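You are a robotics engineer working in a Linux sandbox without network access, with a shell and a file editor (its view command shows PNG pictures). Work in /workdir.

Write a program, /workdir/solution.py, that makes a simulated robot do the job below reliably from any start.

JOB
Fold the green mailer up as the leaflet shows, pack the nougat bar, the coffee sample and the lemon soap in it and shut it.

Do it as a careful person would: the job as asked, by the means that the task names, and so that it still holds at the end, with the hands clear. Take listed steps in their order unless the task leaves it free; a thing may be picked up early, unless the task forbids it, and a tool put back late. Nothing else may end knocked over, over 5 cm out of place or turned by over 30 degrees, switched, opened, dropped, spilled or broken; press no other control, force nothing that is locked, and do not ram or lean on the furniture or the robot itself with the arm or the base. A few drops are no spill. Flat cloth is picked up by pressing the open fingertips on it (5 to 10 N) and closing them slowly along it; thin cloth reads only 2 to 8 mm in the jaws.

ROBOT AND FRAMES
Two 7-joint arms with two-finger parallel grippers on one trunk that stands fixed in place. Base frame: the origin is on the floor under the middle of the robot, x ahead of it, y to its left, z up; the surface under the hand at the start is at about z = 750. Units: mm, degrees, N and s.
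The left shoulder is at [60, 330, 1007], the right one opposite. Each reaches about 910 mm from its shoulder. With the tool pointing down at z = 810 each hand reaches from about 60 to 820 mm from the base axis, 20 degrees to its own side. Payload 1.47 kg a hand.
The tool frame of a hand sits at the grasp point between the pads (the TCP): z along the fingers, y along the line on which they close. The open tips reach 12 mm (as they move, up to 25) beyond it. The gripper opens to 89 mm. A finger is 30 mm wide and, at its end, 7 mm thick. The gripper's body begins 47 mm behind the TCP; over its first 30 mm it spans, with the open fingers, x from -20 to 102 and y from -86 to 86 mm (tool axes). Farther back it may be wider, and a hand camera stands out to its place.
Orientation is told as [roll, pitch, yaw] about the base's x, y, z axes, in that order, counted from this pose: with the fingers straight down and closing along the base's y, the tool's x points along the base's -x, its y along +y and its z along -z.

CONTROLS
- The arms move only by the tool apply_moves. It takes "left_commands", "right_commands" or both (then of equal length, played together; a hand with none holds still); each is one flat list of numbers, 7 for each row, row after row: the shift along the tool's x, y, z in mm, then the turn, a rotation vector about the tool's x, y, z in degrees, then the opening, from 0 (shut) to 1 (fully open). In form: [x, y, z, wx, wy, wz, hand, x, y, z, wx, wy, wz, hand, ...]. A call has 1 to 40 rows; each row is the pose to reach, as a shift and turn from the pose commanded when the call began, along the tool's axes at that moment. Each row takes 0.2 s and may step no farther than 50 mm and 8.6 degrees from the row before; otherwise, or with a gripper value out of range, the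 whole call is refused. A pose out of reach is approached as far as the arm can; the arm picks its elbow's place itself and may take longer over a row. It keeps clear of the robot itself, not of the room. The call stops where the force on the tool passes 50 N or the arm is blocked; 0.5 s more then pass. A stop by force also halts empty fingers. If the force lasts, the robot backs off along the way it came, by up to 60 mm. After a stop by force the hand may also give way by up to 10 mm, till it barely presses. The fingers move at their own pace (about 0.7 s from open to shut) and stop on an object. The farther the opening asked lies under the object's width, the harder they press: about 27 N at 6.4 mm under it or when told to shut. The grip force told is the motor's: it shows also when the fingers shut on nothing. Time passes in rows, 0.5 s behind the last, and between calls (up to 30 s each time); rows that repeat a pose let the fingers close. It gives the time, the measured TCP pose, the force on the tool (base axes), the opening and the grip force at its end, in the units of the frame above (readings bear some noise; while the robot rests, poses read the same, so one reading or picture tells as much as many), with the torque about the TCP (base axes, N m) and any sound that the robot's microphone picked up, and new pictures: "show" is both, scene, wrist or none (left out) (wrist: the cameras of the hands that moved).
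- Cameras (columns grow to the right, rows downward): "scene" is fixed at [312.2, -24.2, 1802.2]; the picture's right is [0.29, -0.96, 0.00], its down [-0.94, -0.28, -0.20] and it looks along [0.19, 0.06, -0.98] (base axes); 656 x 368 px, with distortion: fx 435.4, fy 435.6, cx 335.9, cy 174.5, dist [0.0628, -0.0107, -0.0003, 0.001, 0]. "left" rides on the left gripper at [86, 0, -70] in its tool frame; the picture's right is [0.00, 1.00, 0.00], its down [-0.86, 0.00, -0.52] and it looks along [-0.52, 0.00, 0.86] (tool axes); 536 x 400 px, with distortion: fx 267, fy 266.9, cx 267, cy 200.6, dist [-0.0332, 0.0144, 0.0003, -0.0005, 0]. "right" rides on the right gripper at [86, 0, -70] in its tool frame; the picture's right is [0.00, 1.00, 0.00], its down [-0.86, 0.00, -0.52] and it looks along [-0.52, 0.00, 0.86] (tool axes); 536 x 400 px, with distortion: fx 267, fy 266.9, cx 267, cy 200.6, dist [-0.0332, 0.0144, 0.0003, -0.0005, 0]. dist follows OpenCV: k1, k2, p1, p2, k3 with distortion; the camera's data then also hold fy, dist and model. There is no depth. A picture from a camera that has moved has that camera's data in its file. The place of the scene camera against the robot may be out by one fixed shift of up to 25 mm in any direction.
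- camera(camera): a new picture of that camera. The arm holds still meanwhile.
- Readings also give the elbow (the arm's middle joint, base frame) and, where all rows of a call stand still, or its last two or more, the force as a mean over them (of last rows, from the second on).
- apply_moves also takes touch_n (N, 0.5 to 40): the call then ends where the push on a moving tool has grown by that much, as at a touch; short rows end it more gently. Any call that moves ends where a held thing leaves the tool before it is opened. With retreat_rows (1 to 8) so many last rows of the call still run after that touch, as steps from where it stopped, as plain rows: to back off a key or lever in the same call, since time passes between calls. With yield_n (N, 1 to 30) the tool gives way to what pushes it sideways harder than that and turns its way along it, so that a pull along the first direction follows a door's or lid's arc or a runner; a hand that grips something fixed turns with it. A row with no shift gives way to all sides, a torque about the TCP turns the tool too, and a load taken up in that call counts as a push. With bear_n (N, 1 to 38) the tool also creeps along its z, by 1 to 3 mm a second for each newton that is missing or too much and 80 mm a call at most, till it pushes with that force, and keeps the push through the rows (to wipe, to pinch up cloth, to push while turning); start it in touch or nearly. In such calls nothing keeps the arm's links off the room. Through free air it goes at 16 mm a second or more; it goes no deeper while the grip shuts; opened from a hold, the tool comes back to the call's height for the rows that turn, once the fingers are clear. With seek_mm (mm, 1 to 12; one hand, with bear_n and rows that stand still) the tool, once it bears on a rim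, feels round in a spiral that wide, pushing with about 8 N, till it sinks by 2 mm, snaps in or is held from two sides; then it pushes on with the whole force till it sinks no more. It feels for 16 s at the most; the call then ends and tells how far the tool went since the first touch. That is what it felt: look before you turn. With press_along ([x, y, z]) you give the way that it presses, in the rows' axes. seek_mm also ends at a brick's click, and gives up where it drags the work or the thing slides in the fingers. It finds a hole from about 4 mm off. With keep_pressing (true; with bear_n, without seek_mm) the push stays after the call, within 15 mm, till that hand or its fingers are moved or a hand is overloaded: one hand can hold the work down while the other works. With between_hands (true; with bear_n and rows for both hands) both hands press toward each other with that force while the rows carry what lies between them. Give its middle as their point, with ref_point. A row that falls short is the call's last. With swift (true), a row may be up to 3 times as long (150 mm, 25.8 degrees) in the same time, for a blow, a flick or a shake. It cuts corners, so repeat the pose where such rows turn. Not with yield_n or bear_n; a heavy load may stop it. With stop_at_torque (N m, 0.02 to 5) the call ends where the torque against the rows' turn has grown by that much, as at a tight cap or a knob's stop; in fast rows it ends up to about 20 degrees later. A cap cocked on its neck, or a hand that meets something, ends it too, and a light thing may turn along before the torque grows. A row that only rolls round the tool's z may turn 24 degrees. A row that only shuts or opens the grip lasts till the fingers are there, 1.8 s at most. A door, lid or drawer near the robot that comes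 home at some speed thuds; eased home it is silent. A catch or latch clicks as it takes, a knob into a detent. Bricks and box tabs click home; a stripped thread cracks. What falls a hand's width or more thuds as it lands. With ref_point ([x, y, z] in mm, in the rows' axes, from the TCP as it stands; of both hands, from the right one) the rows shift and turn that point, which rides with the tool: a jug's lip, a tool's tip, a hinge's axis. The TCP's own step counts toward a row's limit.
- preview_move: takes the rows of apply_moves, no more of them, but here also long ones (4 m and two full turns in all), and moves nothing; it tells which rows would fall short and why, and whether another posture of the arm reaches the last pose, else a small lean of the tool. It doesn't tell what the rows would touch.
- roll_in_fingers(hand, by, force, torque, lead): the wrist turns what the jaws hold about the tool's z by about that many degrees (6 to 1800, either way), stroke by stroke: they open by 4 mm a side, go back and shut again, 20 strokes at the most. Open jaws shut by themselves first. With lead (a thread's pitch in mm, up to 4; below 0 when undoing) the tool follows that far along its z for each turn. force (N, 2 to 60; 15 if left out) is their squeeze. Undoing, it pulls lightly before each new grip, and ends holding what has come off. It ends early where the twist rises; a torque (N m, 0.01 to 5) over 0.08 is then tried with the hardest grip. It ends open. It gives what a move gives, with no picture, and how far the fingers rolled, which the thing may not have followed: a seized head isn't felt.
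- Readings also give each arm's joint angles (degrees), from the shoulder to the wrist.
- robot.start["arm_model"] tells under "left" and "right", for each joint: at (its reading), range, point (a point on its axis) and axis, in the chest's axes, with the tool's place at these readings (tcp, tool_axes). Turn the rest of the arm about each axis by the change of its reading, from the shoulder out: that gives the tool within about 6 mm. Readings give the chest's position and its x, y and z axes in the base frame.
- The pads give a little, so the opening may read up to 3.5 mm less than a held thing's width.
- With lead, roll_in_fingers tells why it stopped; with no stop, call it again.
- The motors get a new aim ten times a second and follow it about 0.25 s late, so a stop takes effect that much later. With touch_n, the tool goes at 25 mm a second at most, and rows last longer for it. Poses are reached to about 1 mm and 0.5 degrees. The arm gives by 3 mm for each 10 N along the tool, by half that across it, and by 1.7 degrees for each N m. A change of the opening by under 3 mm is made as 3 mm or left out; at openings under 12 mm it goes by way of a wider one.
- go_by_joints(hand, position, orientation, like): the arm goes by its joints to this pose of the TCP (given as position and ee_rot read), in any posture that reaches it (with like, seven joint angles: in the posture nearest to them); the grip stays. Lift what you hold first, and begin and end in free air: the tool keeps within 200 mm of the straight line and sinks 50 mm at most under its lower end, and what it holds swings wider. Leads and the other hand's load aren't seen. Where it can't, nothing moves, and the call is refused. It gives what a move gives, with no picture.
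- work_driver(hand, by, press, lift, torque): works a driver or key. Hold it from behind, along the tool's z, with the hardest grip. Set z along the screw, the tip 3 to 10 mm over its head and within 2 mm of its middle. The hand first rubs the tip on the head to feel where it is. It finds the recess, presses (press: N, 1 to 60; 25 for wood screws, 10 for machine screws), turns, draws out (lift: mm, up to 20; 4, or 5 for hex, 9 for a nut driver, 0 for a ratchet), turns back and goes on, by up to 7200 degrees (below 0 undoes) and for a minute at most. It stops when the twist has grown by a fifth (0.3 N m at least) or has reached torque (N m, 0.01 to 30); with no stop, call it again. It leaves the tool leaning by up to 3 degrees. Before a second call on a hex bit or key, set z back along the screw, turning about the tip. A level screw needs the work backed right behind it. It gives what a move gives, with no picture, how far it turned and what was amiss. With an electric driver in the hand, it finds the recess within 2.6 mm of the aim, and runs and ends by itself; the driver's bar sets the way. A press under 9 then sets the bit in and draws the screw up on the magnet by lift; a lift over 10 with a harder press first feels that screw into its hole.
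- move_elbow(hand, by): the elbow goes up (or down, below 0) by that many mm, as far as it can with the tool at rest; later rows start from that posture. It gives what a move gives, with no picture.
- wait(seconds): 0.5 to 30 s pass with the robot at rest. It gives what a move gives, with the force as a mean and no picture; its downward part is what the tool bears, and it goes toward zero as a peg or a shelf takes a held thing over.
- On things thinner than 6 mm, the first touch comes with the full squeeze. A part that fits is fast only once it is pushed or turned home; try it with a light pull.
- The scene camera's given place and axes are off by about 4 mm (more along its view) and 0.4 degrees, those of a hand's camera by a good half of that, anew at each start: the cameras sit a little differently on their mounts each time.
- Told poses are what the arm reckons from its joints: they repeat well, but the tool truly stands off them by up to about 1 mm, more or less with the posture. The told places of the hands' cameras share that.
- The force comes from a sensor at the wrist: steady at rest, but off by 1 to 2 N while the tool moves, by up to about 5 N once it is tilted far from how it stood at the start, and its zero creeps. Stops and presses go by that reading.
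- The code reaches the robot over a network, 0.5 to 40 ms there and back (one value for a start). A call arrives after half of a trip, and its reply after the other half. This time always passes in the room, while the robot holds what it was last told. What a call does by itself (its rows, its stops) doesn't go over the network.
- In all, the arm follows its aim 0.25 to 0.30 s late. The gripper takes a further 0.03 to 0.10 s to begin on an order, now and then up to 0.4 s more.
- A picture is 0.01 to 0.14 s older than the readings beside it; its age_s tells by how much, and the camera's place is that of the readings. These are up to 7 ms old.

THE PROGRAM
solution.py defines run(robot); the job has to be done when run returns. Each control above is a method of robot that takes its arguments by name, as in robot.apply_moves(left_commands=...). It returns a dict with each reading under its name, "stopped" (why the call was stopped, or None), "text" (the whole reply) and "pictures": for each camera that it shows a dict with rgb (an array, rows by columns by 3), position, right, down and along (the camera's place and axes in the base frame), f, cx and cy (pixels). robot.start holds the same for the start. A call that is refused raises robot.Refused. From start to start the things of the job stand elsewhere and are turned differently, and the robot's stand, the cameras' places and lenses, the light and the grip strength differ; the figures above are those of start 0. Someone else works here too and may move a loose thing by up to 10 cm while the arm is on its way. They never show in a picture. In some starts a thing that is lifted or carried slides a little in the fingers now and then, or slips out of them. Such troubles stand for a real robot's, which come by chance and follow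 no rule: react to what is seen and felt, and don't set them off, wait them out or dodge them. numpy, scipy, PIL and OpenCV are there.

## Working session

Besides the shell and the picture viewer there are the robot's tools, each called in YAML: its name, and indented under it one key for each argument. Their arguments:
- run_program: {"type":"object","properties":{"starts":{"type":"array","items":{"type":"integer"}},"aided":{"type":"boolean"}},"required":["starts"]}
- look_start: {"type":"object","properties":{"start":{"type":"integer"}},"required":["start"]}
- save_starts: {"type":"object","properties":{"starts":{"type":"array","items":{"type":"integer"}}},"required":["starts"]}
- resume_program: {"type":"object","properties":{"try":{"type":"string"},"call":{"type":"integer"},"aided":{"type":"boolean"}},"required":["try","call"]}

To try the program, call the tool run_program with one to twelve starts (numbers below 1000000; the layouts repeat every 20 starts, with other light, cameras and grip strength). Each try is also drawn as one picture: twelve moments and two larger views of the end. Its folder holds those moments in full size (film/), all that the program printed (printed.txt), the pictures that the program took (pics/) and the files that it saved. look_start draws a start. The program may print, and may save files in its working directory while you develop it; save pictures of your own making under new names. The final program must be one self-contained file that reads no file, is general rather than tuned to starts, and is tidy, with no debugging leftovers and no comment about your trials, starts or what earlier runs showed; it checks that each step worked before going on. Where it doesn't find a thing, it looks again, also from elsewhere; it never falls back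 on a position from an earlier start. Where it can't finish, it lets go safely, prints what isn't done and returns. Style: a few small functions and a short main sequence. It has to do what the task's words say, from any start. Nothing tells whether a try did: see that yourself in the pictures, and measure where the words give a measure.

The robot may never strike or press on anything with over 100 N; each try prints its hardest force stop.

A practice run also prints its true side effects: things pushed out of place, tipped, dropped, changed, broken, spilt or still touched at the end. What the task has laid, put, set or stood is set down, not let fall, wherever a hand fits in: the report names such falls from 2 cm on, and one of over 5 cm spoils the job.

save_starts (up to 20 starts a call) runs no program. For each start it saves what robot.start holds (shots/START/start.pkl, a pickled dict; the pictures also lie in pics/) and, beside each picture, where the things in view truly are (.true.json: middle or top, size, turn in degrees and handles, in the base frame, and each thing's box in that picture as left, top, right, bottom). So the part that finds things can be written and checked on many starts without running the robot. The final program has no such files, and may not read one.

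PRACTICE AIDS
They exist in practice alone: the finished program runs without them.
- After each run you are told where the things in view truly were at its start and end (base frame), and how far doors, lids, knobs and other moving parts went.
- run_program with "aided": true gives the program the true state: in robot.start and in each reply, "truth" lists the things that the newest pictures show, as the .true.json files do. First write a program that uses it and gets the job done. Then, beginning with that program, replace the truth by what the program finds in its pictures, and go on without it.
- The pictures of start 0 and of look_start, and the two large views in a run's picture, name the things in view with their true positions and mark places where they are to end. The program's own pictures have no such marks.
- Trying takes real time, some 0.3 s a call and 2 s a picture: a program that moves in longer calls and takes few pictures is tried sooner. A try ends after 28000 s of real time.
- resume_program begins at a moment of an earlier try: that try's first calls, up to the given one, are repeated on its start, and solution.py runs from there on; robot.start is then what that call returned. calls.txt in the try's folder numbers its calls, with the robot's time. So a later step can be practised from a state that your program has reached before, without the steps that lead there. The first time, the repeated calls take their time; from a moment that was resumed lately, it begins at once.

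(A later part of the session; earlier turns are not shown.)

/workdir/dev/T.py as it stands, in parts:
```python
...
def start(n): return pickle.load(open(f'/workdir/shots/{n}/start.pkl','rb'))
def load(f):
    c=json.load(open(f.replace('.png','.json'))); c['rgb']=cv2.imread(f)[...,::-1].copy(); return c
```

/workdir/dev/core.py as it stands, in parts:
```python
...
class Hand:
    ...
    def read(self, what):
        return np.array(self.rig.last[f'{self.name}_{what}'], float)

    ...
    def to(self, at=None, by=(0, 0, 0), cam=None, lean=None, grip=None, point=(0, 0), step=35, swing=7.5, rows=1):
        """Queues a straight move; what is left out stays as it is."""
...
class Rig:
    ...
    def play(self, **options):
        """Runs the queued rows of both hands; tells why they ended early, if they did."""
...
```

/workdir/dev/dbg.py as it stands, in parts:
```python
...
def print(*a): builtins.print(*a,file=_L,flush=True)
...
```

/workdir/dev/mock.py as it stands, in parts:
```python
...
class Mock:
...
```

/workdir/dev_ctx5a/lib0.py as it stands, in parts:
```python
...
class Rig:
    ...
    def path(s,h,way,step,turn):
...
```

```bash
cd /workdir && cat dev/see.py dev/flow.py dev/e14.py
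```

```text
def panel_table():
    """The flat blank: name -> (parent, a point of its crease, the way out over the crease, outline), in u and v."""
    def both(half): return half + [(-u, v) for u, v in half[::-1]]
    table = {'base': (None, None, None, both([(93, -59), (93, 59)])),
             'front': ('base', (0, -59), (0, -1), both([(90, -115), (90, -59)])),
             'back': ('base', (0, 59), (0, 1), both([(90, 59), (90, 117)])),
             'lid': ('back', (0, 117), (0, 1), both([(81, 117), (81, 232.6)])),
             'tuck': ('lid', (0, 232.6), (0, 1), both([(75.5, 232.6), (75.5, 262), (70, 276), (56, 282)]))}
    ear = [(90, 61), (142.5, 61), (142.5, 98), (120, 111.5), (90, 114.5)]
    flaps = {'front ear': ('front', 90, [(u, -v) for u, v in ear]), 'back ear': ('back', 90, ear),
             'outer': ('base', 93.2, [(93.2, -59.5), (151.4, -59.5), (151.4, 59.5), (93.2, 59.5)]),
             'top': ('{} outer', 151.4, [(151.4, -55), (158, -55), (158, 55), (151.4, 55)]),
             'inner': ('{} top', 158, [(158, -55), (211.5, -53), (211.5, 53), (158, 55)]),
             'wing': ('lid', 81, [(81, 119.5), (95, 124), (107, 134), (118, 149), (129, 167), (129, 206), (81, 225)])}
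    for side, s in (('left', -1), ('right', 1)):
        for name, (parent, crease, outline) in flaps.items():
            table[f'{side} {name}'] = parent.format(side), (s * crease, 0), (s, 0), [(s * u, v) for u, v in outline]
    return table


def rim(outline, spacing=5):
    """Points along an outline, each with its neighbour a little farther on, on the card's two faces."""
    corners = np.array(outline, float)
    points = np.array([(a + k * (b - a), a + (k + .01) * (b - a)) for a, b in zip(corners, np.roll(corners, -1, 0))
                       for k in np.linspace(0, 1, 2 + int(np.linalg.norm(b - a) / spacing))[:-1]])
    return np.array([np.dstack([points, np.full(points.shape[:2], z)]) for z in (-1.5, 1.5)]).transpose(1, 0, 2, 3)


PANELS = panel_table()
RIMS = [rim(panel[3]) for panel in PANELS.values()]
PANEL_OF = np.concatenate([[i] * len(r) for i, r in enumerate(RIMS)])


def mailer(shape):
    """The rims of all panels in the base frame, for a shape: x, y, heading and the creases' angles by panel."""
    frames = {'base': (turn(0, 0, shape['heading'] - 90), np.array([shape['x'], shape['y'], TABLE + 1.5]))}
    for name, (parent, point, out, _) in PANELS.items():
        if parent:
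            (R, t), Q = frames[parent], turn(*np.array([out[1], -out[0], 0]) * shape.get(name, 0))
            frames[name] = R @ Q, t + R @ (np.eye(3) - Q) @ [*point, 0]
    return np.concatenate([points @ R.T + t for points, (R, t) in zip(RIMS, frames.values())])


class View:
    """A picture and its camera. Tints are logarithms against the table's: green over red, green over blue, green."""

    def __init__(self, name, picture):
        self.name, self.camera, self.rgb = name, picture, np.float32(picture['rgb'])
        r, g, b = cv2.split(np.log(cv2.GaussianBlur(self.rgb, (0, 0), .8) + 4))
        tints = np.dstack([g - r, g - b, g])
        pale = (abs(g - r - .03) < .13) & (abs(g - b - .26) < .16) & (g > 4.2)
        green, yellow, light = cv2.split(tints - (np.median(tints[pale], 0) if pale.any() else np.float32([.03, .26, 4.9])))
        self.masks = {'card': green > .25, 'ground': (green < .2) & (light > -.9),
                      'table': (abs(green) < .12) & (abs(yellow - .04) < .16) & (light > -.9),
                      'warm': (green < -.1) & (yellow - green > .25),
                      'lemon soap': (yellow > .65) & (green > -.3) & (light > -.5),
                      'nougat bar': (green < -.6) & (yellow < .35),
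                      'coffee sample': (green < -.15) & (green > -.7) & (light < -.75)}
        self.masks['bare'] = self.masks['table'] | self.masks['warm']

    def project(self, points, mount):
        """Pixels of points in the base frame; mount is the camera's own error: a shift and a turn."""
        c = self.camera
        q = (points - c['position']) @ (turn(*mount[3:6]) @ [c['right'], c['down'], c['along']]).T - mount[:3]
        x, y = np.moveaxis(q[..., :2] / np.maximum(q[..., 2:], 1), -1, 0).clip(-2, 2)
        (k1, k2, p1, p2, k3), r = c['dist'], x * x + y * y
        s = 1 + r * (k1 + r * (k2 + r * k3))
        return np.stack([c['cx'] + c['f'] * (x * s + 2 * p1 * x * y + p2 * (r + 2 * x * x)),
                         c['cy'] + c['fy'] * (y * s + 2 * p2 * x * y + p1 * (r + 2 * y * y))], -1)


def sample(image, pixels):
    return cv2.remap(np.float32(image), np.float32(pixels), None, cv2.INTER_LINEAR)


def silhouette(view, pixels):
    covered = np.zeros(view.rgb.shape[:2], np.uint8)
    for i in range(len(RIMS)):
        cv2.fillConvexPoly(covered, cv2.convexHull(np.int32(pixels[PANEL_OF == i, :, 0].reshape(-1, 2) * 8)), 1, shift=3)
    return covered


def overlap(views, shape, mounts):
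    """How many pixels of card the model covers, and how many of table or board."""
    rims = mailer(shape)[:, :, :1]
    covers = [silhouette(v, v.project(rims, mounts[v.name])) > 0 for v in views]
    return [sum(np.count_nonzero(c & v.masks[kind]) for v, c in zip(views, covers)) for kind in ('card', 'bare')]


def scan(views, shape, spreads, mounts):
    """Tries each loose entry of the shape in turn over its range and keeps what covers the card best."""
    best = dict(shape)
    for span in (2.4, 1.2, .6):
        for name, spread in spreads.items():
            def merit(value):
                card, bare = overlap(views, {**best, name: value}, mounts)
                return card - bare - 25 * ((value - shape.get(name, 0)) / spread) ** 2
            best[name] = max(best.get(name, 0) + spread * np.linspace(-span, span, 7), key=merit)
    return best


def match_edges(view, mount, rims, reach):
    """Pairs the model's silhouette with edges of the card nearby: rim point, face, normal and the pixel found."""
    pixels = view.project(rims, mount)
    covered = silhouette(view, pixels)
    middles = [pixels[PANEL_OF == i, :, 0].mean((0, 1)) for i in range(len(RIMS))]
    normal = (pixels[:, 0, 1] - pixels[:, 0, 0])[:, ::-1] * [1, -1]
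    normal *= np.sign(((pixels[:, :, 0].mean(1) - np.array(middles)[PANEL_OF]) * normal).sum(1, keepdims=True))
    normal /= np.linalg.norm(normal, axis=1, keepdims=True) + 1e-12
    face = (pixels[:, :, 0] * normal[:, None]).sum(2).argmax(1)
    steps = np.arange(-reach - 3, reach + 3.1, .5)
    lines = pixels[np.arange(len(face)), face, 0][:, None] + steps[:, None] * normal[:, None]
    clear = sample(covered, lines)[:, (steps >= 1.5) & (steps <= 5)].max(1) < .5
    colours, card, ground = (sample(image, lines) for image in (view.rgb, view.masks['card'], view.masks['ground']))
    contrast = np.linalg.norm(colours[:, 7:-5] - colours[:, 5:-7], axis=2)
    fits = (card[:, :-12] > .5) & (ground[:, 12:] > .5) & clear[:, None]
    best = (contrast * fits / (1 + (steps[6:-6] / reach) ** 2)).argmax(1)
    weights = (contrast * (abs(np.arange(contrast.shape[1]) - best[:, None]) <= 2)) ** 2 + 1e-9
    found = (lines[:, 6:-6] * weights[..., None]).sum(1) / weights.sum(1)[:, None]
    good = np.flatnonzero(fits.any(1))
    return good, face[good], normal[good], found[good]


def fit(views, shape, spreads, mounts, reaches=(14, 9, 6, 4, 3)):
    """Refines the entries of shape and mounts that spreads names, each expected within its spread.

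    Returns the new values, how far each may be off, and the count of matched edge points.
    """
    prior = {**shape, **mounts}
    sizes = np.cumsum([np.size(s) for s in spreads.values()])

    def values(x):
        return {**prior, **{k: prior.get(k, 0) + (s * part if np.ndim(s) else s * part[0])
                            for (k, s), part in zip(spreads.items(), np.split(x, sizes))}}

    def misfits(x):
        now = values(x)
        rims = mailer(now)[:, :, 0]
        return np.concatenate([((v.project(rims[i, face], now[v.name]) - found) * normal).sum(1) + now[v.name][6]
                               for v, (i, face, normal, found) in zip(views, pairs)])

    x = np.zeros(sizes[-1])
    for reach in reaches:
        pairs = [match_edges(v, values(x)[v.name], mailer(values(x)), reach) for v in views]
        e = misfits(x)
        J = np.array([misfits(x + 1e-3 * d) - e for d in np.eye(len(x))]).T * 1e3
        step = np.zeros(len(x))
        for scale in np.geomspace(reach, max(.8, reach / 4), 5):
            weight = .25 / (1 + ((e + J @ step) / scale) ** 2) ** 2
            H = J.T @ (weight[:, None] * J) + np.eye(len(x))
            step = -np.linalg.solve(H, J.T @ (weight * e) + x)
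        x += step
    doubt = dict(zip(spreads, (s * d.max() for s, d in zip(spreads.values(), np.split(np.sqrt(np.diag(np.linalg.inv(H))), sizes)))))
    return values(x), doubt, int((abs(e + J @ step) < 1.5).sum())


CELL = 3
GRID = np.stack(np.meshgrid(np.arange(60, 900, CELL), np.arange(-750, 800, CELL), indexing='ij'), -1)


def plan(view, mount, kind, height=0):
    """A mask of the picture, laid out on the grid of the table."""
    return sample(view.masks[kind], view.project(np.dstack([GRID, np.full(GRID.shape[:2], TABLE + height)]), mount))


def search_blank(views, mounts):
    """The place and heading at which the flat blank's outline suits the pictures best."""
    seen = sum(plan(v, mounts[v.name], 'card') - plan(v, mounts[v.name], 'ground') for v in views).clip(-1, 1)
    best = []
    for heading in range(-180, 180, 4):
        rims, stencil = mailer(dict(x=0, y=0, heading=heading)), np.zeros((211, 211), np.float32)
        for i in range(len(RIMS)):
            cv2.fillPoly(stencil, [np.int32(rims[PANEL_OF == i, 0, 0, 1::-1] / CELL + 105.5)], 1)
        score = cv2.filter2D(seen, -1, 2 * stencil - cv2.dilate(stencil, np.ones((13, 13))), borderType=cv2.BORDER_CONSTANT)
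        best.append((score.max() / stencil.sum(), heading, *GRID.reshape(-1, 2)[score.argmax()]))
    score, heading, x, y = max(best)
    return dict(x=float(x), y=float(y), heading=float(heading)), score


def find_item(view, mount, name, height=17):
    """Middle and heading of the blob that has this item's colour and comes nearest to its size, or None."""
    fine = np.stack(np.meshgrid(*2 * [np.arange(-330, 330.)], indexing='ij'), -1) + np.round(view.camera['position'][:2])
    mask = sample(view.masks[name], view.project(np.dstack([fine, np.full(fine.shape[:2], TABLE + height)]), mount))
    mask = cv2.morphologyEx(np.uint8(mask > .5), cv2.MORPH_CLOSE, np.ones((7, 7)))
    contours = cv2.findContours(mask, cv2.RETR_EXTERNAL, cv2.CHAIN_APPROX_NONE)[0]
    mask = cv2.morphologyEx(cv2.drawContours(mask, contours, -1, 1, -1), cv2.MORPH_OPEN, np.ones((9, 9)))
    found = []
    for contour in cv2.findContours(mask, cv2.RETR_EXTERNAL, cv2.CHAIN_APPROX_NONE)[0]:
        (column, row), (a, b), angle = cv2.minAreaRect(contour)
        misfit = abs(np.array([max(a, b), min(a, b)]) - 4 - SIZES[name]).max() + 40 * (1 - cv2.contourArea(contour) / (a * b + 1))
        found.append((misfit, *fine[0, 0] + (row, column), 90 * (a > b) - angle, max(a, b), min(a, b)))
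    return min(found, default=None)


SIZES = {'lemon soap': (68, 44), 'coffee sample': (75, 48), 'nougat bar': (105, 32)}


def surroundings(views, mounts, y):
    """The x of the table's near edge, and for each place of the grid how far it is from the nearest board."""
    def votes(*kinds): return sum(plan(v, mounts[v.name], kind) for v in views for kind in kinds)
    top, warm = votes('table', 'card'), votes('warm')
    strip = np.median((top > warm)[:, abs(GRID[0, :, 1] - y) < 200], axis=1)
    edge = GRID[np.convolve(strip, np.r_[np.ones(12), -np.ones(12)], 'same').argmax(), 0, 0]
    boards = cv2.morphologyEx(np.uint8((warm > .6 * top + .2) & (GRID[..., 0] > edge + 15)), cv2.MORPH_OPEN, np.ones((5, 5)))
    return float(edge), CELL * cv2.distanceTransform(1 - boards, cv2.DIST_L2, 5)


POSE = dict(x=6, y=6, heading=3)
MOUNT = np.array([2, 2, 2.5, .2, .2, .2, .3])


def locate(g, views, spreads):
    """Updates the mailer's shape from these views; tells whether the model then suits them."""
    for pose in (POSE, dict(x=40, y=40, heading=8)):
        loose = {**pose, **spreads}
        shape, doubt, count = fit(views, scan(views, g.shape, loose, g.mounts), loose, g.mounts, (8, 5, 4, 3))
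        card, bare = overlap(views, shape, g.mounts)
        if count > 40 and bare < .04 * card:
            g.shape = {k: v for k, v in shape.items() if k not in g.mounts}; seen(g,'+'.join(v.name[0] for v in views),doubt,count,bare/card)
            return True
        print('poor',count,card,bare)
    return False


def observe(*hands, **expected):
    """Looks at the mailer from the sides. Creases named get an expected angle and spread and are measured."""
    g = hands[0].rig
    expected = {name.replace('_', ' '): value for name, value in expected.items()}
    g.shape.update({name: angle for name, (angle, _) in expected.items()})
    for place in ((175, 10, 210), (215, -30, 290)):
        for h in hands:
            h.to((max(h.tip()[0], 110), None, 200)).to(place, cam=15, lean=(0, 0), grip=1)
        g.play()
        if locate(g, [g.view(h.name) for h in hands], {name: spread for name, (_, spread) in expected.items()}):
            return
    raise Failed('the mailer is not seen as expected')


def survey(g):
    """Finds the flat blank, tunes the hands' cameras on it and maps what lies around it."""
    views = [View(name, picture) for name, picture in g.robot.start['pictures'].items()]
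    for _ in range(3):
        found, score = search_blank(views, g.mounts)
        g.shape = dict(x=found['x'], y=found['y'], heading=0) if score > .5 else dict(x=450, y=0, heading=0)
        views = []
        for u, v, cam in ((225, 30, 265), (225, 120, 90), (170, 30, 10)):
            for h in g.hands:
                h.to((u, v, 270), cam=cam, lean=(0, 0), grip=1)
            g.play()
            views += [g.view(h.name) for h in g.hands]
        found, score = search_blank(views, g.mounts)
        shape, doubt, count = fit(views, found, dict(POSE, left=MOUNT, right=MOUNT), g.mounts)
        if all(bare < .04 * card for card, bare in (overlap([v], shape, shape) for v in views)):
            g.mounts = {name: shape.pop(name) for name in g.mounts}
            g.shape = shape; seen(g,'survey',doubt,count,0); print(g.mounts['left'].round(2),g.mounts['right'].round(2))
            g.edge, g.room = surroundings(views, g.mounts, shape['y'])
            return
        print('poor survey',[overlap([v], shape, shape) for v in views])
    raise Failed('the flat mailer is not found')


def crowding(g, pose, points, margin):
    """How badly points of the flat blank, at this x, y and heading, press on the boards or on what stands behind."""
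    places = points @ turn(0, 0, pose[2] - 90)[:2, :2].T + pose[:2]
    room = sample(g.room, (places[None, :, ::-1] - GRID[0, 0, ::-1]) / CELL)[0]
    return (np.maximum(margin - np.minimum(room, g.edge + 470 + margin / 2 - places[:, 0]), 0) ** 2).sum()


OUTLINE = np.concatenate(RIMS)[::2, 0, 0, :2]
ELBOW_ROOM = np.array([(u, v) for u in (-255, -235, 235, 255) for v in range(-40, 41, 10)])


def choose_spot(g):
    """Near the table's edge, square to it, with room for the hands beside both side flaps."""
    spots = [np.array([g.edge + 148, y, 0]) for y in g.shape['y'] + np.arange(-130, 131, 4)]
    return min(spots, key=lambda s: crowding(g, s, np.vstack([OUTLINE, ELBOW_ROOM]), 50) + .05 * s[1] ** 2)


def drag(g, goal):
    """Presses on the base and slides the mailer to a spot, by a way that bends round the boards."""
    start = np.array([g.shape[k] for k in POSE])
    k = np.linspace(0, 1, 13)[1:, None]
    ways = [start + k * (goal - start) + np.sin(np.pi * k) * (x, y, t * start[2])
            for x in range(-45, 31, 15) for y in range(-45, 46, 15) for t in (-.3, 0, .3)]
    way = min(ways, key=lambda w: sum(crowding(g, p, OUTLINE, 20) for p in w) + np.square(np.diff(w, axis=0)).sum())
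    h, other = g.hands if start[1] > 0 else g.hands[::-1]
    cam = 100 + h.side * start[2] / 2
    other.to(list(other.own(goal[0], goal[1] - other.side * 300, 1020)))
    h.to((0, 0, 200), cam=cam - h.side * start[2]).go()
    hold(h, 0, 0, cam - h.side * start[2], force=18); log(g,'hold')
    for x, y, heading in way:
        h.to([*h.own(x, y)[:2], None], cam=cam - h.side * start[2] + h.side * (heading - start[2]), step=8, swing=4)
    h.go(press=-UP, bear_n=18)
    g.shape.update(zip(POSE, goal)); log(g,'drag')
    let_go(h)


def place_blank(g):
    goal = choose_spot(g); print('edge',g.edge,'goal',goal)
    for _ in range(4):
        if (abs([g.shape[k] for k in POSE] - goal) < (6, 8, 2)).all():
            return
        drag(g, goal)
        observe(*g.hands)
    raise Failed('the mailer does not slide into place')


def sided(h, **expected):
    return {f'{h.name}_{name}': value for name, value in expected.items()}


def fold_side(h):
    g = h.rig
    fold_ear(h, -1)
    fold_ear(h, 1)
    observe(h, **sided(h, front_ear=(80, 12), back_ear=(80, 12)), front=(g.shape['front'], 3), back=(g.shape['back'], 3), lid=(g.shape['lid'], 4))
    crease_side(h)
    observe(h, **sided(h, top=(10, 10), inner=(40, 12)))
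    h.to((240, 16, 120))
    close_side(h)
    lock_side(h)
    g.shape.update({f'{h.name} {name}': 90 for name in ('outer', 'top', 'inner', 'front ear', 'back ear')}, front=90, back=90)


def fold_tray(g):
    L, R = g.hands
    R.to((150, -100, 150), cam=90)
    L.to((100, 60, 150), cam=90).go()
    crease_back(R, L)
    raise_front(R)
    raise_back(L)
    release_walls(R, L)
    observe(L, R, front=(88, 8), back=(88, 8), lid=(-10, 12), **{f'{s}_{e}_ear': (-20, 15) for s in ('left', 'right') for e in ('front', 'back')})
    hold(L, 58, -4, 0, lean=(10, 0), grip=.4, point=NOSE, high=130, force=30); log(g,'hold')
    observe(R)
    fold_side(R)
    let_go(L, 110)
    observe(L, lid=(g.shape['lid'], 8))
    fold_side(L)
    for h in g.hands:
        h.to(by=(0, 0, 10), grip=.35, step=4).to(by=(0, -10, 70)).to((150, -40, 160))
    g.play()
    observe(L, R, lid=(g.shape['lid'], 10))


def fold_lid(g):
    L, R = g.hands
    x, y = max(400, g.edge + 80), g.shape['y']
    rest(L); rest(R)
    for h, other in ((R, L), (L, R)):
        hold_wall(other, x, y)
        bend_wing(h)
        squeeze_wing(h)
        g.shape[h.name + ' wing'] = 98
        if h is L:
            rest(h)
            bend_tuck(h)
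        rest(h)
        leave_wall(other)
        rest(other)
    observe(L, R, lid=(-35, 10), tuck=(64, 10), left_wing=(98, 10), right_wing=(98, 10))
def main(robot):
    g=Rig(robot); L,R=g.hands; truth(g)
    try:
        survey(g); place_blank(g); fold_tray(g); fold_lid(g)
    except Failed as e: print('FAILED',e)
```

```bash
cd /workdir && cat dev/mock.py && cat dev/e12.py && ls dev && cat dev/model.py | head -60
```

```text
"""python3 dev/mock.py [start]: dry run of solution.py: hand-hand gap, table and reach warnings"""
import sys,pickle,os,json,glob
sys.path.insert(0,'/workdir/dev')
import numpy as np
from scipy.spatial.transform import Rotation as Rot
import ik
os.chdir('/tmp'); S={}; exec(open('/workdir/solution.py').read(),S)
D=np.diag([-1.,1,-1])
class Mock:
    Refused=Exception
    def __init__(s,n):
        s.start=pickle.load(open(f'/workdir/shots/{n}/start.pkl','rb')); s.r=dict(s.start); s.n=0; s.k=int(n); s.room=None
        T={}
        for f in glob.glob(f'/workdir/shots/{n}/pics/*.true.json'):
            t=json.load(open(f))
            for x in (t if isinstance(t,list) else t['things']): T[x['name']]=x
        s.r['truth']=s.start['truth']=list(T.values()); s.r['text']=''; s.r['stopped']=None
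        s.P={h:[np.array(s.r[h+'_position']),Rot.from_euler('xyz',s.r[h+'_ee_rot'],degrees=True).as_matrix()@D,1.] for h in('left','right')}
        s.q={h:s.r[h+'_joint angles'] for h in s.P}
    def apply_moves(s,**k):
        C={h:np.reshape(k[h+'_commands'],(-1,7)) for h in s.P if h+'_commands' in k}; P0={h:list(s.P[h]) for h in C}; s.n+=1
        W={'board':99,'gap':99,'table':99,'reach':0,'margin':99}
        for h in C:
            d=np.diff(np.vstack([np.zeros(7),C[h]]),axis=0); Q=Rot.from_rotvec(np.vstack([np.zeros(3),C[h][:,3:6]]),degrees=True)
            if np.linalg.norm(d[:,:3],axis=1).max()>50 or np.degrees((Q[:-1].inv()*Q[1:]).magnitude()).max()>8.6: print('REFUSED',s.n)
        n=len(C[list(C)[0]])
        for i in range(n):
            for h in C:
                p,R,_=P0[h]; c=C[h][i]; s.P[h]=[p+R@c[:3],R@Rot.from_rotvec(c[3:6],degrees=True).as_matrix(),c[6]]
                if True:
                    s.q[h],e,_=ik.ik(h,*s.P[h][:2],s.q[h],n=15); W['reach']=max(W['reach'],e); lo,hi=np.array(ik.AM[h]['range']).T; W['margin']=min(W['margin'],np.minimum(s.q[h]-lo,hi-s.q[h]).min())
                    c=S['cloud'](*s.P[h]); far=(c-s.P[h][0])@s.P[h][1][:,2]<-15; W['table']=min(W['table'],c[far,2].min()-750)
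                    if s.room is not None:
                        j=np.int32((c[:,:2]-(60,-750))/3).clip(0,(279,516)); d=s.room[j[:,0],j[:,1]]; W['board']=min(W['board'],np.hypot(d,np.maximum(0,c[:,2]-778)).min())
            if i%2==0 or i==n-1: W['gap']=min(W['gap'],S['gap'](s.P['left'],s.P['right']))
        for h in C:
            s.r[h+'_joint angles']=list(s.q[h]); s.r[h+'_position']=s.P[h][0].tolist(); s.r[h+'_ee_rot']=Rot.from_matrix(s.P[h][1]@D).as_euler('xyz',degrees=True).tolist(); s.r[h+'_opening']=s.P[h][2]*88.8
        if W['board']<6 or W['gap']<10 or W['table']<6 or W['reach']>2 or W['margin']<3:
            f=sys._getframe(1)
            while f.f_code.co_name in('play','go','_play2'): f=f.f_back
            print(s.n,f.f_code.co_name,open('/workdir/solution.py').read().split('\n')[f.f_lineno-1].strip()[:40],{k:round(v) for k,v in W.items() if (v>2 if k=='reach' else v<{'gap':10,'margin':3}.get(k,6))},[np.round(s.q[h]).astype(int).tolist() for h in C])
        s.r['stopped']='stopped in row 1: changed by as much' if 'touch_n' in k else None
        for h in C: s.r[h+'_ft_force']=(-k['bear_n']*(P0[h][1]@k.get('press_along',[0,0,1]))).tolist() if 'bear_n' in k else [0,0,0]
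        return dict(s.r)
    def move_elbow(s,hand,by):
        q=np.array(s.q[hand],float); lo,hi=np.array(ik.AM[hand]['range']).T
        for i in range(120):
            P,Q,pts,ax=ik.fk(hand,q); n=np.linalg.svd(np.vstack([np.cross(ax,P-pts).T/300,ax.T]))[2][-1]
            dz=np.cross(ax[:3],pts[3]-pts[:3])[:,2]@n[:3]
            if abs(dz)<3: break
            q2=q+2*n*np.sign(dz*by)
            if (q2<lo).any() or (q2>hi).any(): break
            q=ik.ik(hand,*s.P[hand][:2],q2)[0]
        s.q[hand]=q; s.r[hand+'_joint angles']=q.tolist(); return dict(s.r)
    def go_by_joints(s,hand,position,orientation,like):
        s.P[hand][:2]=np.array(position),Rot.from_euler('xyz',orientation,degrees=True).as_matrix()@D
        s.q[hand]=ik.follow(hand,*s.P[hand][:2],like)[0]; s.r[hand+'_joint angles']=s.q[hand].tolist(); s.r[hand+'_position']=list(position); s.r[hand+'_ee_rot']=list(orientation); return dict(s.r)
    def camera(s,camera): return {'pictures':s.start['pictures']}
    def wait(s,seconds): return dict(s.r)
S['look']=S['log']=S['tabs']=S['print']=lambda *a:0
import cv2
B=pickle.load(open('/workdir/v/boards.pkl','rb')); LAY=pickle.load(open('/workdir/v/lay.pkl','rb')); F0=pickle.load(open('/workdir/v/fit0.pkl','rb'))
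def survey(g):
    n=g.robot.k; g.shape=dict(x=F0[n]['x'],y=F0[n]['y'],heading=0); g.edge=B[n][0]
    m=np.ones(S['GRID'].shape[:2],np.uint8)
    for P in B[n][1]: cv2.fillPoly(m,[np.int32((P-S['GRID'][0,0])[:,::-1]/3)],0)
    g.room=g.robot.room=3*cv2.distanceTransform(m,cv2.DIST_L2,5)
    for u, v, cam in ((225, 30, 265), (225, 120, 90), (170, 30, 10)):
        for h in g.hands: h.to((u, v, 270), cam=cam, lean=(0, 0), grip=1)
        g.play()
    g.shape['heading']=F0[n]['heading']
S['survey']=survey; S['locate']=lambda *a:True; S['Rig'].view=lambda *a:0
def lock(h): h.to((91,16,19),grip=.25).go()
S['lock_side']=lock
_le=S['lift_edge']
for n in sys.argv[1:] or [19]:
    m=Mock(n); S['run'](m); print('start',n,'calls',m.n)
def pack(h,name,width,u,v,z,cam):
    g=h.rig; snap(g); snap(g,h.name); t=_T.get(name,dict(centre=[524,352,767],yaw=99))
    c=h.mirror@g.axes.T@(np.array(t['centre'])-g.origin); d=h.mirror@g.axes.T@turn(0,0,t['yaw'])[:,0]
    a=np.degrees(np.arctan2(d[1],d[0])); a=(a-90)%180+90
    h.to((c[0],c[1],150),cam=a,lean=(0,0),grip=(width+20)/FULL).to((c[0],c[1],c[2]-2),step=20).to(grip=(width-4)/FULL,rows=3).to(rows=3).go()
    h.holding=True
    h.to(by=(0,0,75),step=15).to((200,-25,100),cam=cam).to((u,-25,100)).to((u,v,80),step=15)
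    h.to((u,v,z+12),step=15).go(); h.to((u,v,z+2),step=2).go(touch_n=2.5); h.holding=False
    h.to(grip=(width+6)/FULL,rows=3).to((u,v,80),step=15).to((u,-30,120)).to((150,-50,150)).go(); rest(h)
def main(robot):
    g=Rig(robot); L,R=g.hands
    snap(g); truth(g); true_frame(g); t0=robot.start['clock']; o=np.array([400.,0,750])
    if t0<425:
        hold_wall(L,o); squeeze_wing(R); rest(R); leave_wall(L); rest(L)
        hold_wall(R,o); squeeze_wing(L); rest(L); leave_wall(R); rest(R); snap(g); true_frame(g)
        pack(R,'lemon soap',44,-33,4,3,270); pack(R,'coffee sample',48,30,4,3,270); pack(L,'nougat bar',32,0,0,21,180); print('packed',g.last['clock'])
    snap(g); true_frame(g); L.to((170,-20,130),cam=0).go(); press_wall(L); true_frame(g); shut_lid(R); let_go(L,120); rest(L); rest(R); wait(g,10); snap(g); look(g,'end',R)
B
L
S.py
T.py
V
clear.py
core.py
dbg.py
e1.py
e10.py
e11.py
e12.py
e13.py
e14.py
e2.py
e3.py
e4.py
e5.py
e6.py
e7.py
e8.py
e9.py
flow.py
geo.py
ik.py
lib0.py
lib1.py
lid.py
mock.py
model.py
ortho.py
prim.py
see.py
shut.py
t1.py
t2.py
t3.py
t4.py
t5.py
t6.py


def panel_table():
    """The blank, flat: name -> (parent, a point of the crease, the way out over it, outline), measured in u and v."""
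    def both(half): return half + [(-u, v) for u, v in half[::-1]]
    table = {'base': (None, None, None, both([(93, -59), (93, 59)])),
             'front': ('base', (0, -59), (0, -1), both([(0, -105), (7, -108), (10, -115), (90, -115), (90, -59)])),
             'back': ('base', (0, 59), (0, 1), both([(90, 59), (90, 117)])),
             'lid': ('back', (0, 117), (0, 1), both([(81, 117), (81, 232.6)])),
             'tuck': ('lid', (0, 232.6), (0, 1), both([(75, 232.6), (75, 262), (70, 276), (56, 282)]))}
    ear = [(90, 61), (142, 61), (142, 99), (120, 112), (90, 115)]
    flaps = {'front ear': ('front', 90, [(u, -v) for u, v in ear]), 'back ear': ('back', 90, ear),
             'outer': ('base', 93.2, [(93.2, -57), (151.4, -57), (151.4, 57), (93.2, 57)]),
             'top': ('{} outer', 151.4, [(151.4, -57), (158, -55), (158, 55), (151.4, 57)]),
             'inner': ('{} top', 158, [(158, -55), (211.5, -53), (211.5, 53), (158, 55)]),
             'wing': ('lid', 81, [(81, 120), (95, 125), (106, 134), (117, 149), (129, 168), (129, 206), (81, 225)])}
    for side, s in (('left', -1), ('right', 1)):
        for name, (parent, crease, outline) in flaps.items():
            table[f'{side} {name}'] = parent.format(side), (s * crease, 0), (s, 0), [(s * u, v) for u, v in outline]
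    return table


PANELS = panel_table()


def folded(angles):
    """Each panel's rotation and shift from the flat blank, for crease angles given by the panels' names."""
    frames = {'base': (np.eye(3), np.array([0, 0, 1.5]))}
    for name, (parent, point, out, _) in PANELS.items():
        if parent:
            R, t = frames[parent]
            Q = turn(*np.cross([*out, 0], UP) * angles.get(name, angles.get(name.split(' ', 1)[-1], 0)))
            frames[name] = R @ Q, t + R @ (np.eye(3) - Q) @ [*point, 0]
    return frames
```

```bash
cd /workdir && cat dev/ik.py && python3 -c "
import pickle
s=pickle.load(open('shots/19/start.pkl','rb'))
for h in ('left','right'):
    print(s['arm_model'][h])
for n in range(20):
    s=pickle.load(open(f'shots/{n}/start.pkl','rb'))
    print(n,s['left_position'],s['left_ee_rot'],s['left_joint angles'],s['right_position'],s['right_joint angles'], s['chest position'])
"
```

```text
import pickle,numpy as np
from scipy.spatial.transform import Rotation as Rot
from scipy.optimize import least_squares
AM=pickle.load(open('/workdir/shots/0/start.pkl','rb'))['arm_model']
def rodr(a,t):
    K=np.array([[0,-a[2],a[1]],[a[2],0,-a[0]],[-a[1],a[0],0]]); return np.eye(3)+np.sin(t)*K+(1-np.cos(t))*K@K
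def fk(h,q):
    m=AM[h]; R=np.eye(3); t=np.zeros(3); pts=[]; ax=[]
    for a,p,q0,qi in zip(m['axis'],m['point'],m['at'],q):
        a=np.array(a)/np.linalg.norm(a); p=np.array(p); pts.append(R@p+t); ax.append(R@a)
        Q=rodr(a,np.radians(qi-q0)); t=t+R@(p-Q@p); R=R@Q
    z=np.array([0,0,1007.])
    return R@m['tcp']+t+z,R@np.array(m['tool_axes']).T,np.array(pts)+z,np.array(ax)
def ik(h,p,R,q0,pref=None,n=60):
    q=np.array(q0,float); lo,hi=np.array(AM[h]['range']).T
    for i in range(n):
        P,Q,pts,ax=fk(h,q)
        e=np.r_[(p-P)/300,Rot.from_matrix(R@Q.T).as_rotvec()]
        if np.linalg.norm(e)<1e-4: break
        J=np.vstack([np.cross(ax,P-pts).T/300,ax.T]); w=np.ones(7)
        for _ in range(3):
            Jw=J*w; d=w*(Jw.T@np.linalg.solve(Jw@Jw.T+1e-4*np.eye(6),e*min(1,.3/np.linalg.norm(e))))
            bad=((q+np.degrees(d)<lo)|(q+np.degrees(d)>hi))&(w>0)
            if not bad.any(): break
            w[bad]=0
        q=np.clip(q+np.degrees(d),lo,hi)
    return q,np.linalg.norm(e)*300,pts
def follow(h,p,R,q):
    P,Q,_,_=fk(h,q); rv=Rot.from_matrix(R@Q.T).as_rotvec(); n=int(max(np.linalg.norm(p-P)/40,np.linalg.norm(rv)/.15))+1
    for k in range(1,n+1): q,e,pts=ik(h,P+(p-P)*k/n,Rot.from_rotvec(rv*k/n).as_matrix()@Q,q)
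    return q,e,pts
{'at': [26.81, -4.43, 2.79, 119.19, 0.24, 65.24, -150.5], 'range': [[-175.0, 175.0], [-116.0, 118.0], [-175.0, 175.0], [-3.0, 181.0], [-175.0, 175.0], [-95.0, 178.0], [-175.0, 175.0]], 'point': [[60.0, 330.0, 0.0], [60.0, 330.0, 0.0], [39.8, 340.2, 292.1], [85.3, 314.3, 296.2], [384.1, 144.9, 223.1], [384.1, 144.9, 223.1], [450.2, 107.5, 126.1]], 'axis': [[0.0, 0.0, -1.0], [0.4511, 0.8925, 0.0], [0.069, -0.0349, -0.997], [0.4939, 0.8695, 0.0038], [-0.7904, 0.4471, 0.4188], [0.4924, 0.8704, 0.0], [0.0, 0.0001, 1.0]], 'slides': [False, False, False, False, False, False, False], 'tcp': [450.3, 107.5, -23.7], 'tool_axes': [[-1.0, 0.0, 0.0], [0.0, 1.0, -0.0001], [0.0, -0.0001, -1.0]]}
{'at': [84.18, -51.86, -50.71, 126.13, -37.56, 92.23, -134.56], 'range': [[-175.0, 175.0], [-116.0, 118.0], [-175.0, 175.0], [-3.0, 181.0], [-175.0, 175.0], [-95.0, 178.0], [-175.0, 175.0]], 'point': [[60.0, -330.0, 0.0], [60.0, -330.0, 0.0], [36.6, -559.3, 180.9], [79.1, -543.0, 207.1], [351.2, -333.8, 281.6], [351.2, -333.8, 281.6], [404.5, -279.7, 184.6]], 'axis': [[0.0, 0.0, 1.0], [-0.9949, 0.1013, 0.0], [-0.0797, -0.7825, 0.6175], [-0.5816, 0.5396, 0.6087], [0.7009, 0.7122, 0.0383], [-0.7127, 0.7014, -0.0005], [-0.0001, -0.0008, -1.0]], 'slides': [False, False, False, False, False, False, False], 'tcp': [404.5, -279.8, 34.8], 'tool_axes': [[-1.0, -0.0003, 0.0001], [-0.0003, 1.0, -0.0008], [-0.0001, -0.0008, -1.0]]}
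0 [429.0, 173.0, 1049.5] [0.0, 0.0, -0.1] [39.5, -15.7, -14.4, 119.0, -4.0, 76.2, -153.5] [407.7, -219.1, 1051.7] [78.2, -35.7, -45.6, 123.7, -24.8, 83.6, -138.5] [-0.0, 0.1, 1007.0]
1 [440.6, 142.4, 984.2] [0.0, -0.1, 0.0] [39.7, -9.5, -12.7, 124.1, -2.3, 65.1, -151.9] [389.7, -249.8, 1049.2] [74.2, -42.1, -43.2, 127.6, -27.4, 86.2, -138.6] [0.1, -0.2, 1006.8]
2 [445.2, 126.3, 1046.3] [0.0, 0.0, -0.1] [40.9, -8.7, -12.1, 113.1, -1.9, 75.4, -150.6] [400.8, -231.6, 1046.0] [76.5, -38.4, -44.9, 126.1, -26.2, 83.9, -138.4] [0.0, 0.0, 1007.0]
3 [369.4, 131.2, 1079.1] [0.0, 0.0, 0.0] [61.1, -23.7, -22.6, 119.7, -8.9, 82.4, -138.6] [442.2, -136.3, 1039.8] [55.2, -11.0, -25.8, 115.4, -4.9, 74.5, -148.9] [-0.1, -0.0, 1007.1]
4 [424.0, 185.7, 1070.2] [0.0, 0.0, 0.0] [38.7, -17.6, -14.4, 117.4, -4.4, 79.7, -154.3] [442.9, -135.5, 1003.0] [53.2, -9.9, -24.6, 120.7, -4.4, 68.4, -149.4] [-0.0, 0.2, 1006.9]
5 [375.9, 108.4, 1069.1] [0.0, 0.0, 0.0] [60.6, -19.6, -21.3, 118.4, -7.1, 80.0, -138.4] [375.2, -271.0, 1092.3] [73.4, -45.5, -39.6, 122.6, -27.2, 94.9, -139.1] [0.2, -0.1, 1006.9]
6 [433.5, 161.8, 1013.8] [0.0, 0.0, 0.0] [39.5, -13.4, -13.9, 122.8, -3.4, 70.2, -152.8] [424.6, -183.7, 1023.2] [81.5, -27.6, -49.6, 123.7, -21.3, 76.1, -139.2] [0.0, -0.2, 1006.9]
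7 [383.6, 79.5, 1066.4] [0.0, 0.0, 0.0] [39.8, -13.6, -1.8, 114.8, -0.4, 78.7, -141.8] [436.2, -397.0, 1091.2] [-62.0, -26.1, 40.2, 114.7, 16.6, 86.0, 154.0] [-0.0, -0.1, 1007.1]
8 [426.5, 179.5, 1001.0] [0.0, 0.0, -0.1] [38.7, -15.9, -14.8, 127.2, -4.3, 68.3, -154.0] [396.8, -238.1, 1045.7] [75.7, -39.7, -44.4, 126.9, -26.7, 84.5, -138.4] [-0.0, 0.1, 1007.1]
9 [420.2, 194.5, 1062.7] [0.1, 0.0, 0.0] [38.4, -19.0, -14.9, 119.7, -5.0, 78.8, -154.8] [422.5, -188.7, 1015.4] [81.2, -28.9, -49.7, 125.5, -22.5, 75.2, -138.8] [-0.2, -0.1, 1007.0]
10 [387.2, 54.7, 1080.2] [-0.1, -0.1, -0.2] [36.5, -10.1, 3.2, 109.2, 0.6, 80.7, -140.6] [412.8, -338.8, 1054.8] [-65.3, -40.6, 45.9, 124.6, 27.9, 86.7, 151.1] [-0.2, -0.0, 1006.8]
11 [392.1, 245.8, 1068.0] [-0.1, 0.0, -0.1] [35.2, -27.9, -16.2, 125.5, -7.5, 81.5, -158.2] [437.0, -151.8, 1011.9] [83.2, -19.5, -51.1, 121.3, -15.9, 72.0, -141.3] [0.0, -0.2, 1007.2]
12 [405.5, 222.7, 1050.8] [0.0, 0.0, 0.0] [37.0, -24.0, -16.2, 125.5, -6.6, 77.7, -156.4] [442.0, -137.5, 1042.1] [83.3, -16.4, -49.9, 114.9, -12.9, 76.2, -142.2] [0.1, 0.0, 1007.0]
13 [424.4, 449.9, 1004.0] [0.0, 0.0, 0.0] [-57.9, -22.2, 34.6, 128.7, 13.2, 70.4, 150.1] [462.7, -3.6, 1075.0] [28.6, 8.2, 11.5, 89.5, -1.7, 82.5, -139.9] [-0.0, -0.0, 1006.8]
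14 [439.3, 146.4, 989.5] [0.0, 0.0, 0.0] [39.6, -10.3, -13.0, 124.0, -2.5, 66.1, -152.1] [492.1, -249.7, 984.5] [80.4, -15.9, -64.3, 120.6, -15.5, 67.1, -157.0] [-0.1, -0.1, 1006.9]
15 [452.8, 96.5, 1013.7] [0.0, 0.0, 0.0] [27.1, -3.9, 3.5, 113.6, 0.3, 70.3, -149.5] [380.2, -318.3, 1077.3] [58.6, -43.0, -37.7, 125.7, -24.6, 90.8, -151.4] [-0.0, -0.1, 1007.0]
16 [436.5, 154.5, 1036.0] [0.0, 0.0, 0.0] [40.0, -12.7, -13.5, 118.6, -3.1, 73.8, -152.3] [417.7, -198.8, 1052.1] [80.9, -31.4, -47.4, 121.0, -22.8, 82.1, -138.6] [-0.1, -0.2, 1007.1]
17 [426.3, 180.1, 1045.1] [0.0, 0.0, 0.0] [39.3, -16.8, -14.8, 120.7, -4.4, 75.7, -153.8] [375.5, -112.8, 1075.4] [47.9, -19.0, -11.1, 118.0, -3.7, 80.7, -141.9] [0.0, 0.0, 1007.1]
18 [411.9, 211.3, 1092.2] [0.1, 0.0, 0.0] [53.3, -23.7, -27.2, 116.6, -10.7, 84.9, -150.9] [369.3, -129.6, 1072.3] [61.4, -23.6, -22.9, 120.7, -9.1, 81.4, -138.3] [0.0, 0.0, 1006.9]
19 [450.3, 107.2, 983.3] [0.0, 0.0, 0.0] [26.8, -4.4, 2.8, 119.2, 0.2, 65.2, -150.5] [404.4, -279.8, 1041.7] [84.2, -51.9, -50.7, 126.1, -37.6, 92.2, -134.6] [0.2, -0.1, 1007.1]
```

```bash
cd /workdir && python3 - <<'E'
import re
s=open('dev/mock.py').read()
old=s[s.index("        if W['board']<6 or"):s.index("        s.r['stopped']=")]
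new='''        bad={k:round(v) for k,v in W.items() if (v>2 if k=='reach' else v<{'gap':10,'margin':3}.get(k,6))}
        if bad:
            f=sys._getframe(1); names=[]
            while f.f_code.co_name not in('main','run'):
                if f.f_code.co_name not in('play','go','_play2'): names.append(f.f_code.co_name+(':%d'%f.f_lineno if not names else ''))
                f=f.f_back
            s.out.append((s.n,'<'.join(names[:2]),''.join(h[0] for h in C),bad,[np.round(s.q[h]).astype(int).tolist() for h in C]))
'''
s=s.replace(old,new).replace("s.room=None\n","s.room=None; s.out=[]\n",1)
s=s[:s.index("for n in sys.argv[1:]")]+'''V='-v' in sys.argv
def one(n):
    m=Mock(n); S['run'](m); o=f'== {n} calls {m.n} '+getattr(m,'note',''); last=None
    for i,name,hs,bad,q in m.out:
        if V: o+=f'\\n {i} {name} {hs} {bad} {q}'
        elif (name.split(':')[0],hs)!=last and set(bad)!={'margin'}: o+=f'\\n {i} {name} {hs} {bad}'; last=name.split(':')[0],hs
    return '\\n'.join(o.split('\\n')[:int(os.environ.get('N',8))])
if __name__=='__main__':
    import multiprocessing as mp
    with mp.Pool(2) as p:
        for o in p.imap(one,[a for a in sys.argv[1:] if a!='-v'] or [19]): print(o,flush=True)
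'''
s=s.replace('''    for u, v, cam in ((225, 30, 265), (225, 120, 90), (170, 30, 10)):
        for h in g.hands: h.to((u, v, 270), cam=cam, lean=(0, 0), grip=1)
        g.play()
''','''    S['views_around'](g); g.robot.note='at %.0f %.0f %.0f'%(F0[n]['x'],F0[n]['y'],F0[n]['heading'])
''')
open('dev/mock.py','w').write(s)
E
python3 - <<'E'
import sys,pickle
sys.path.insert(0,'/workdir/dev')
import numpy as np, ik
B=pickle.load(open('/workdir/v/boards.pkl','rb')); F0=pickle.load(open('/workdir/v/fit0.pkl','rb'))
for n in range(20):
    e,P=B[n]
    print(n,e,'blank %.0f %.0f %.0f'%(F0[n]['x'],F0[n]['y'],F0[n]['heading']),[ (np.round(p.mean(0)).astype(int).tolist(), int(p[:,1].min()),int(p[:,1].max())) for p in P])
E
```

```text
0 255 blank 429 37 -35 [([453, 426], 324, 527), ([615, -291], -397, -184)]
1 205 blank 402 -1 -0 [([546, 306], 196, 415), ([519, -282], -374, -189)]
2 205 blank 397 13 1 [([474, 360], 253, 466), ([483, -273], -383, -162)]
3 305 blank 472 59 -5 [([564, 375], 279, 470), ([582, -264], -368, -159)]
4 305 blank 493 72 34 [([651, 417], 310, 523), ([567, -273], -383, -162)]
5 205 blank 373 -45 17 [([552, 354], 254, 453), ([411, -363], -457, -268)]
6 255 blank 420 24 7 [([582, 357], 253, 460), ([570, -351], -449, -252)]
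7 255 blank 428 -50 -1 [([423, 342], 246, 437), ([456, -423], -499, -346)]
8 255 blank 415 30 14 [([558, 360], 263, 456), ([603, -327], -435, -218)]
9 255 blank 446 31 20 [([621, 423], 327, 518), ([507, -324], -433, -214)]
10 205 blank 367 -90 -6 [([516, 351], 241, 460), ([450, -387], -488, -285)]
11 355 blank 528 61 -11 [([627, 486], 396, 575), ([600, -204], -311, -96)]
12 355 blank 515 155 20 [([561, 480], 382, 577), ([657, -207], -283, -130)]
13 205 blank 394 215 24 [([558, 597], 489, 704), ([444, -159], -264, -53)]
14 305 blank 477 41 20 [([507, 405], 340, 470), ([639, -327], -428, -225)]
15 205 blank 402 -49 111 [([507, 294], 202, 385), ([456, -345], -455, -234)]
16 205 blank 387 19 5 [([528, 369], 269, 468), ([570, -327], -437, -216)]
17 255 blank 426 76 -20 [([585, 456], 368, 543), ([474, -231], -299, -162)]
18 205 blank 383 72 7 [([561, 411], 306, 515), ([549, -231], -307, -154)]
19 255 blank 432 8 6 [([522, 354], 279, 428), ([501, -378], -477, -278)]
```

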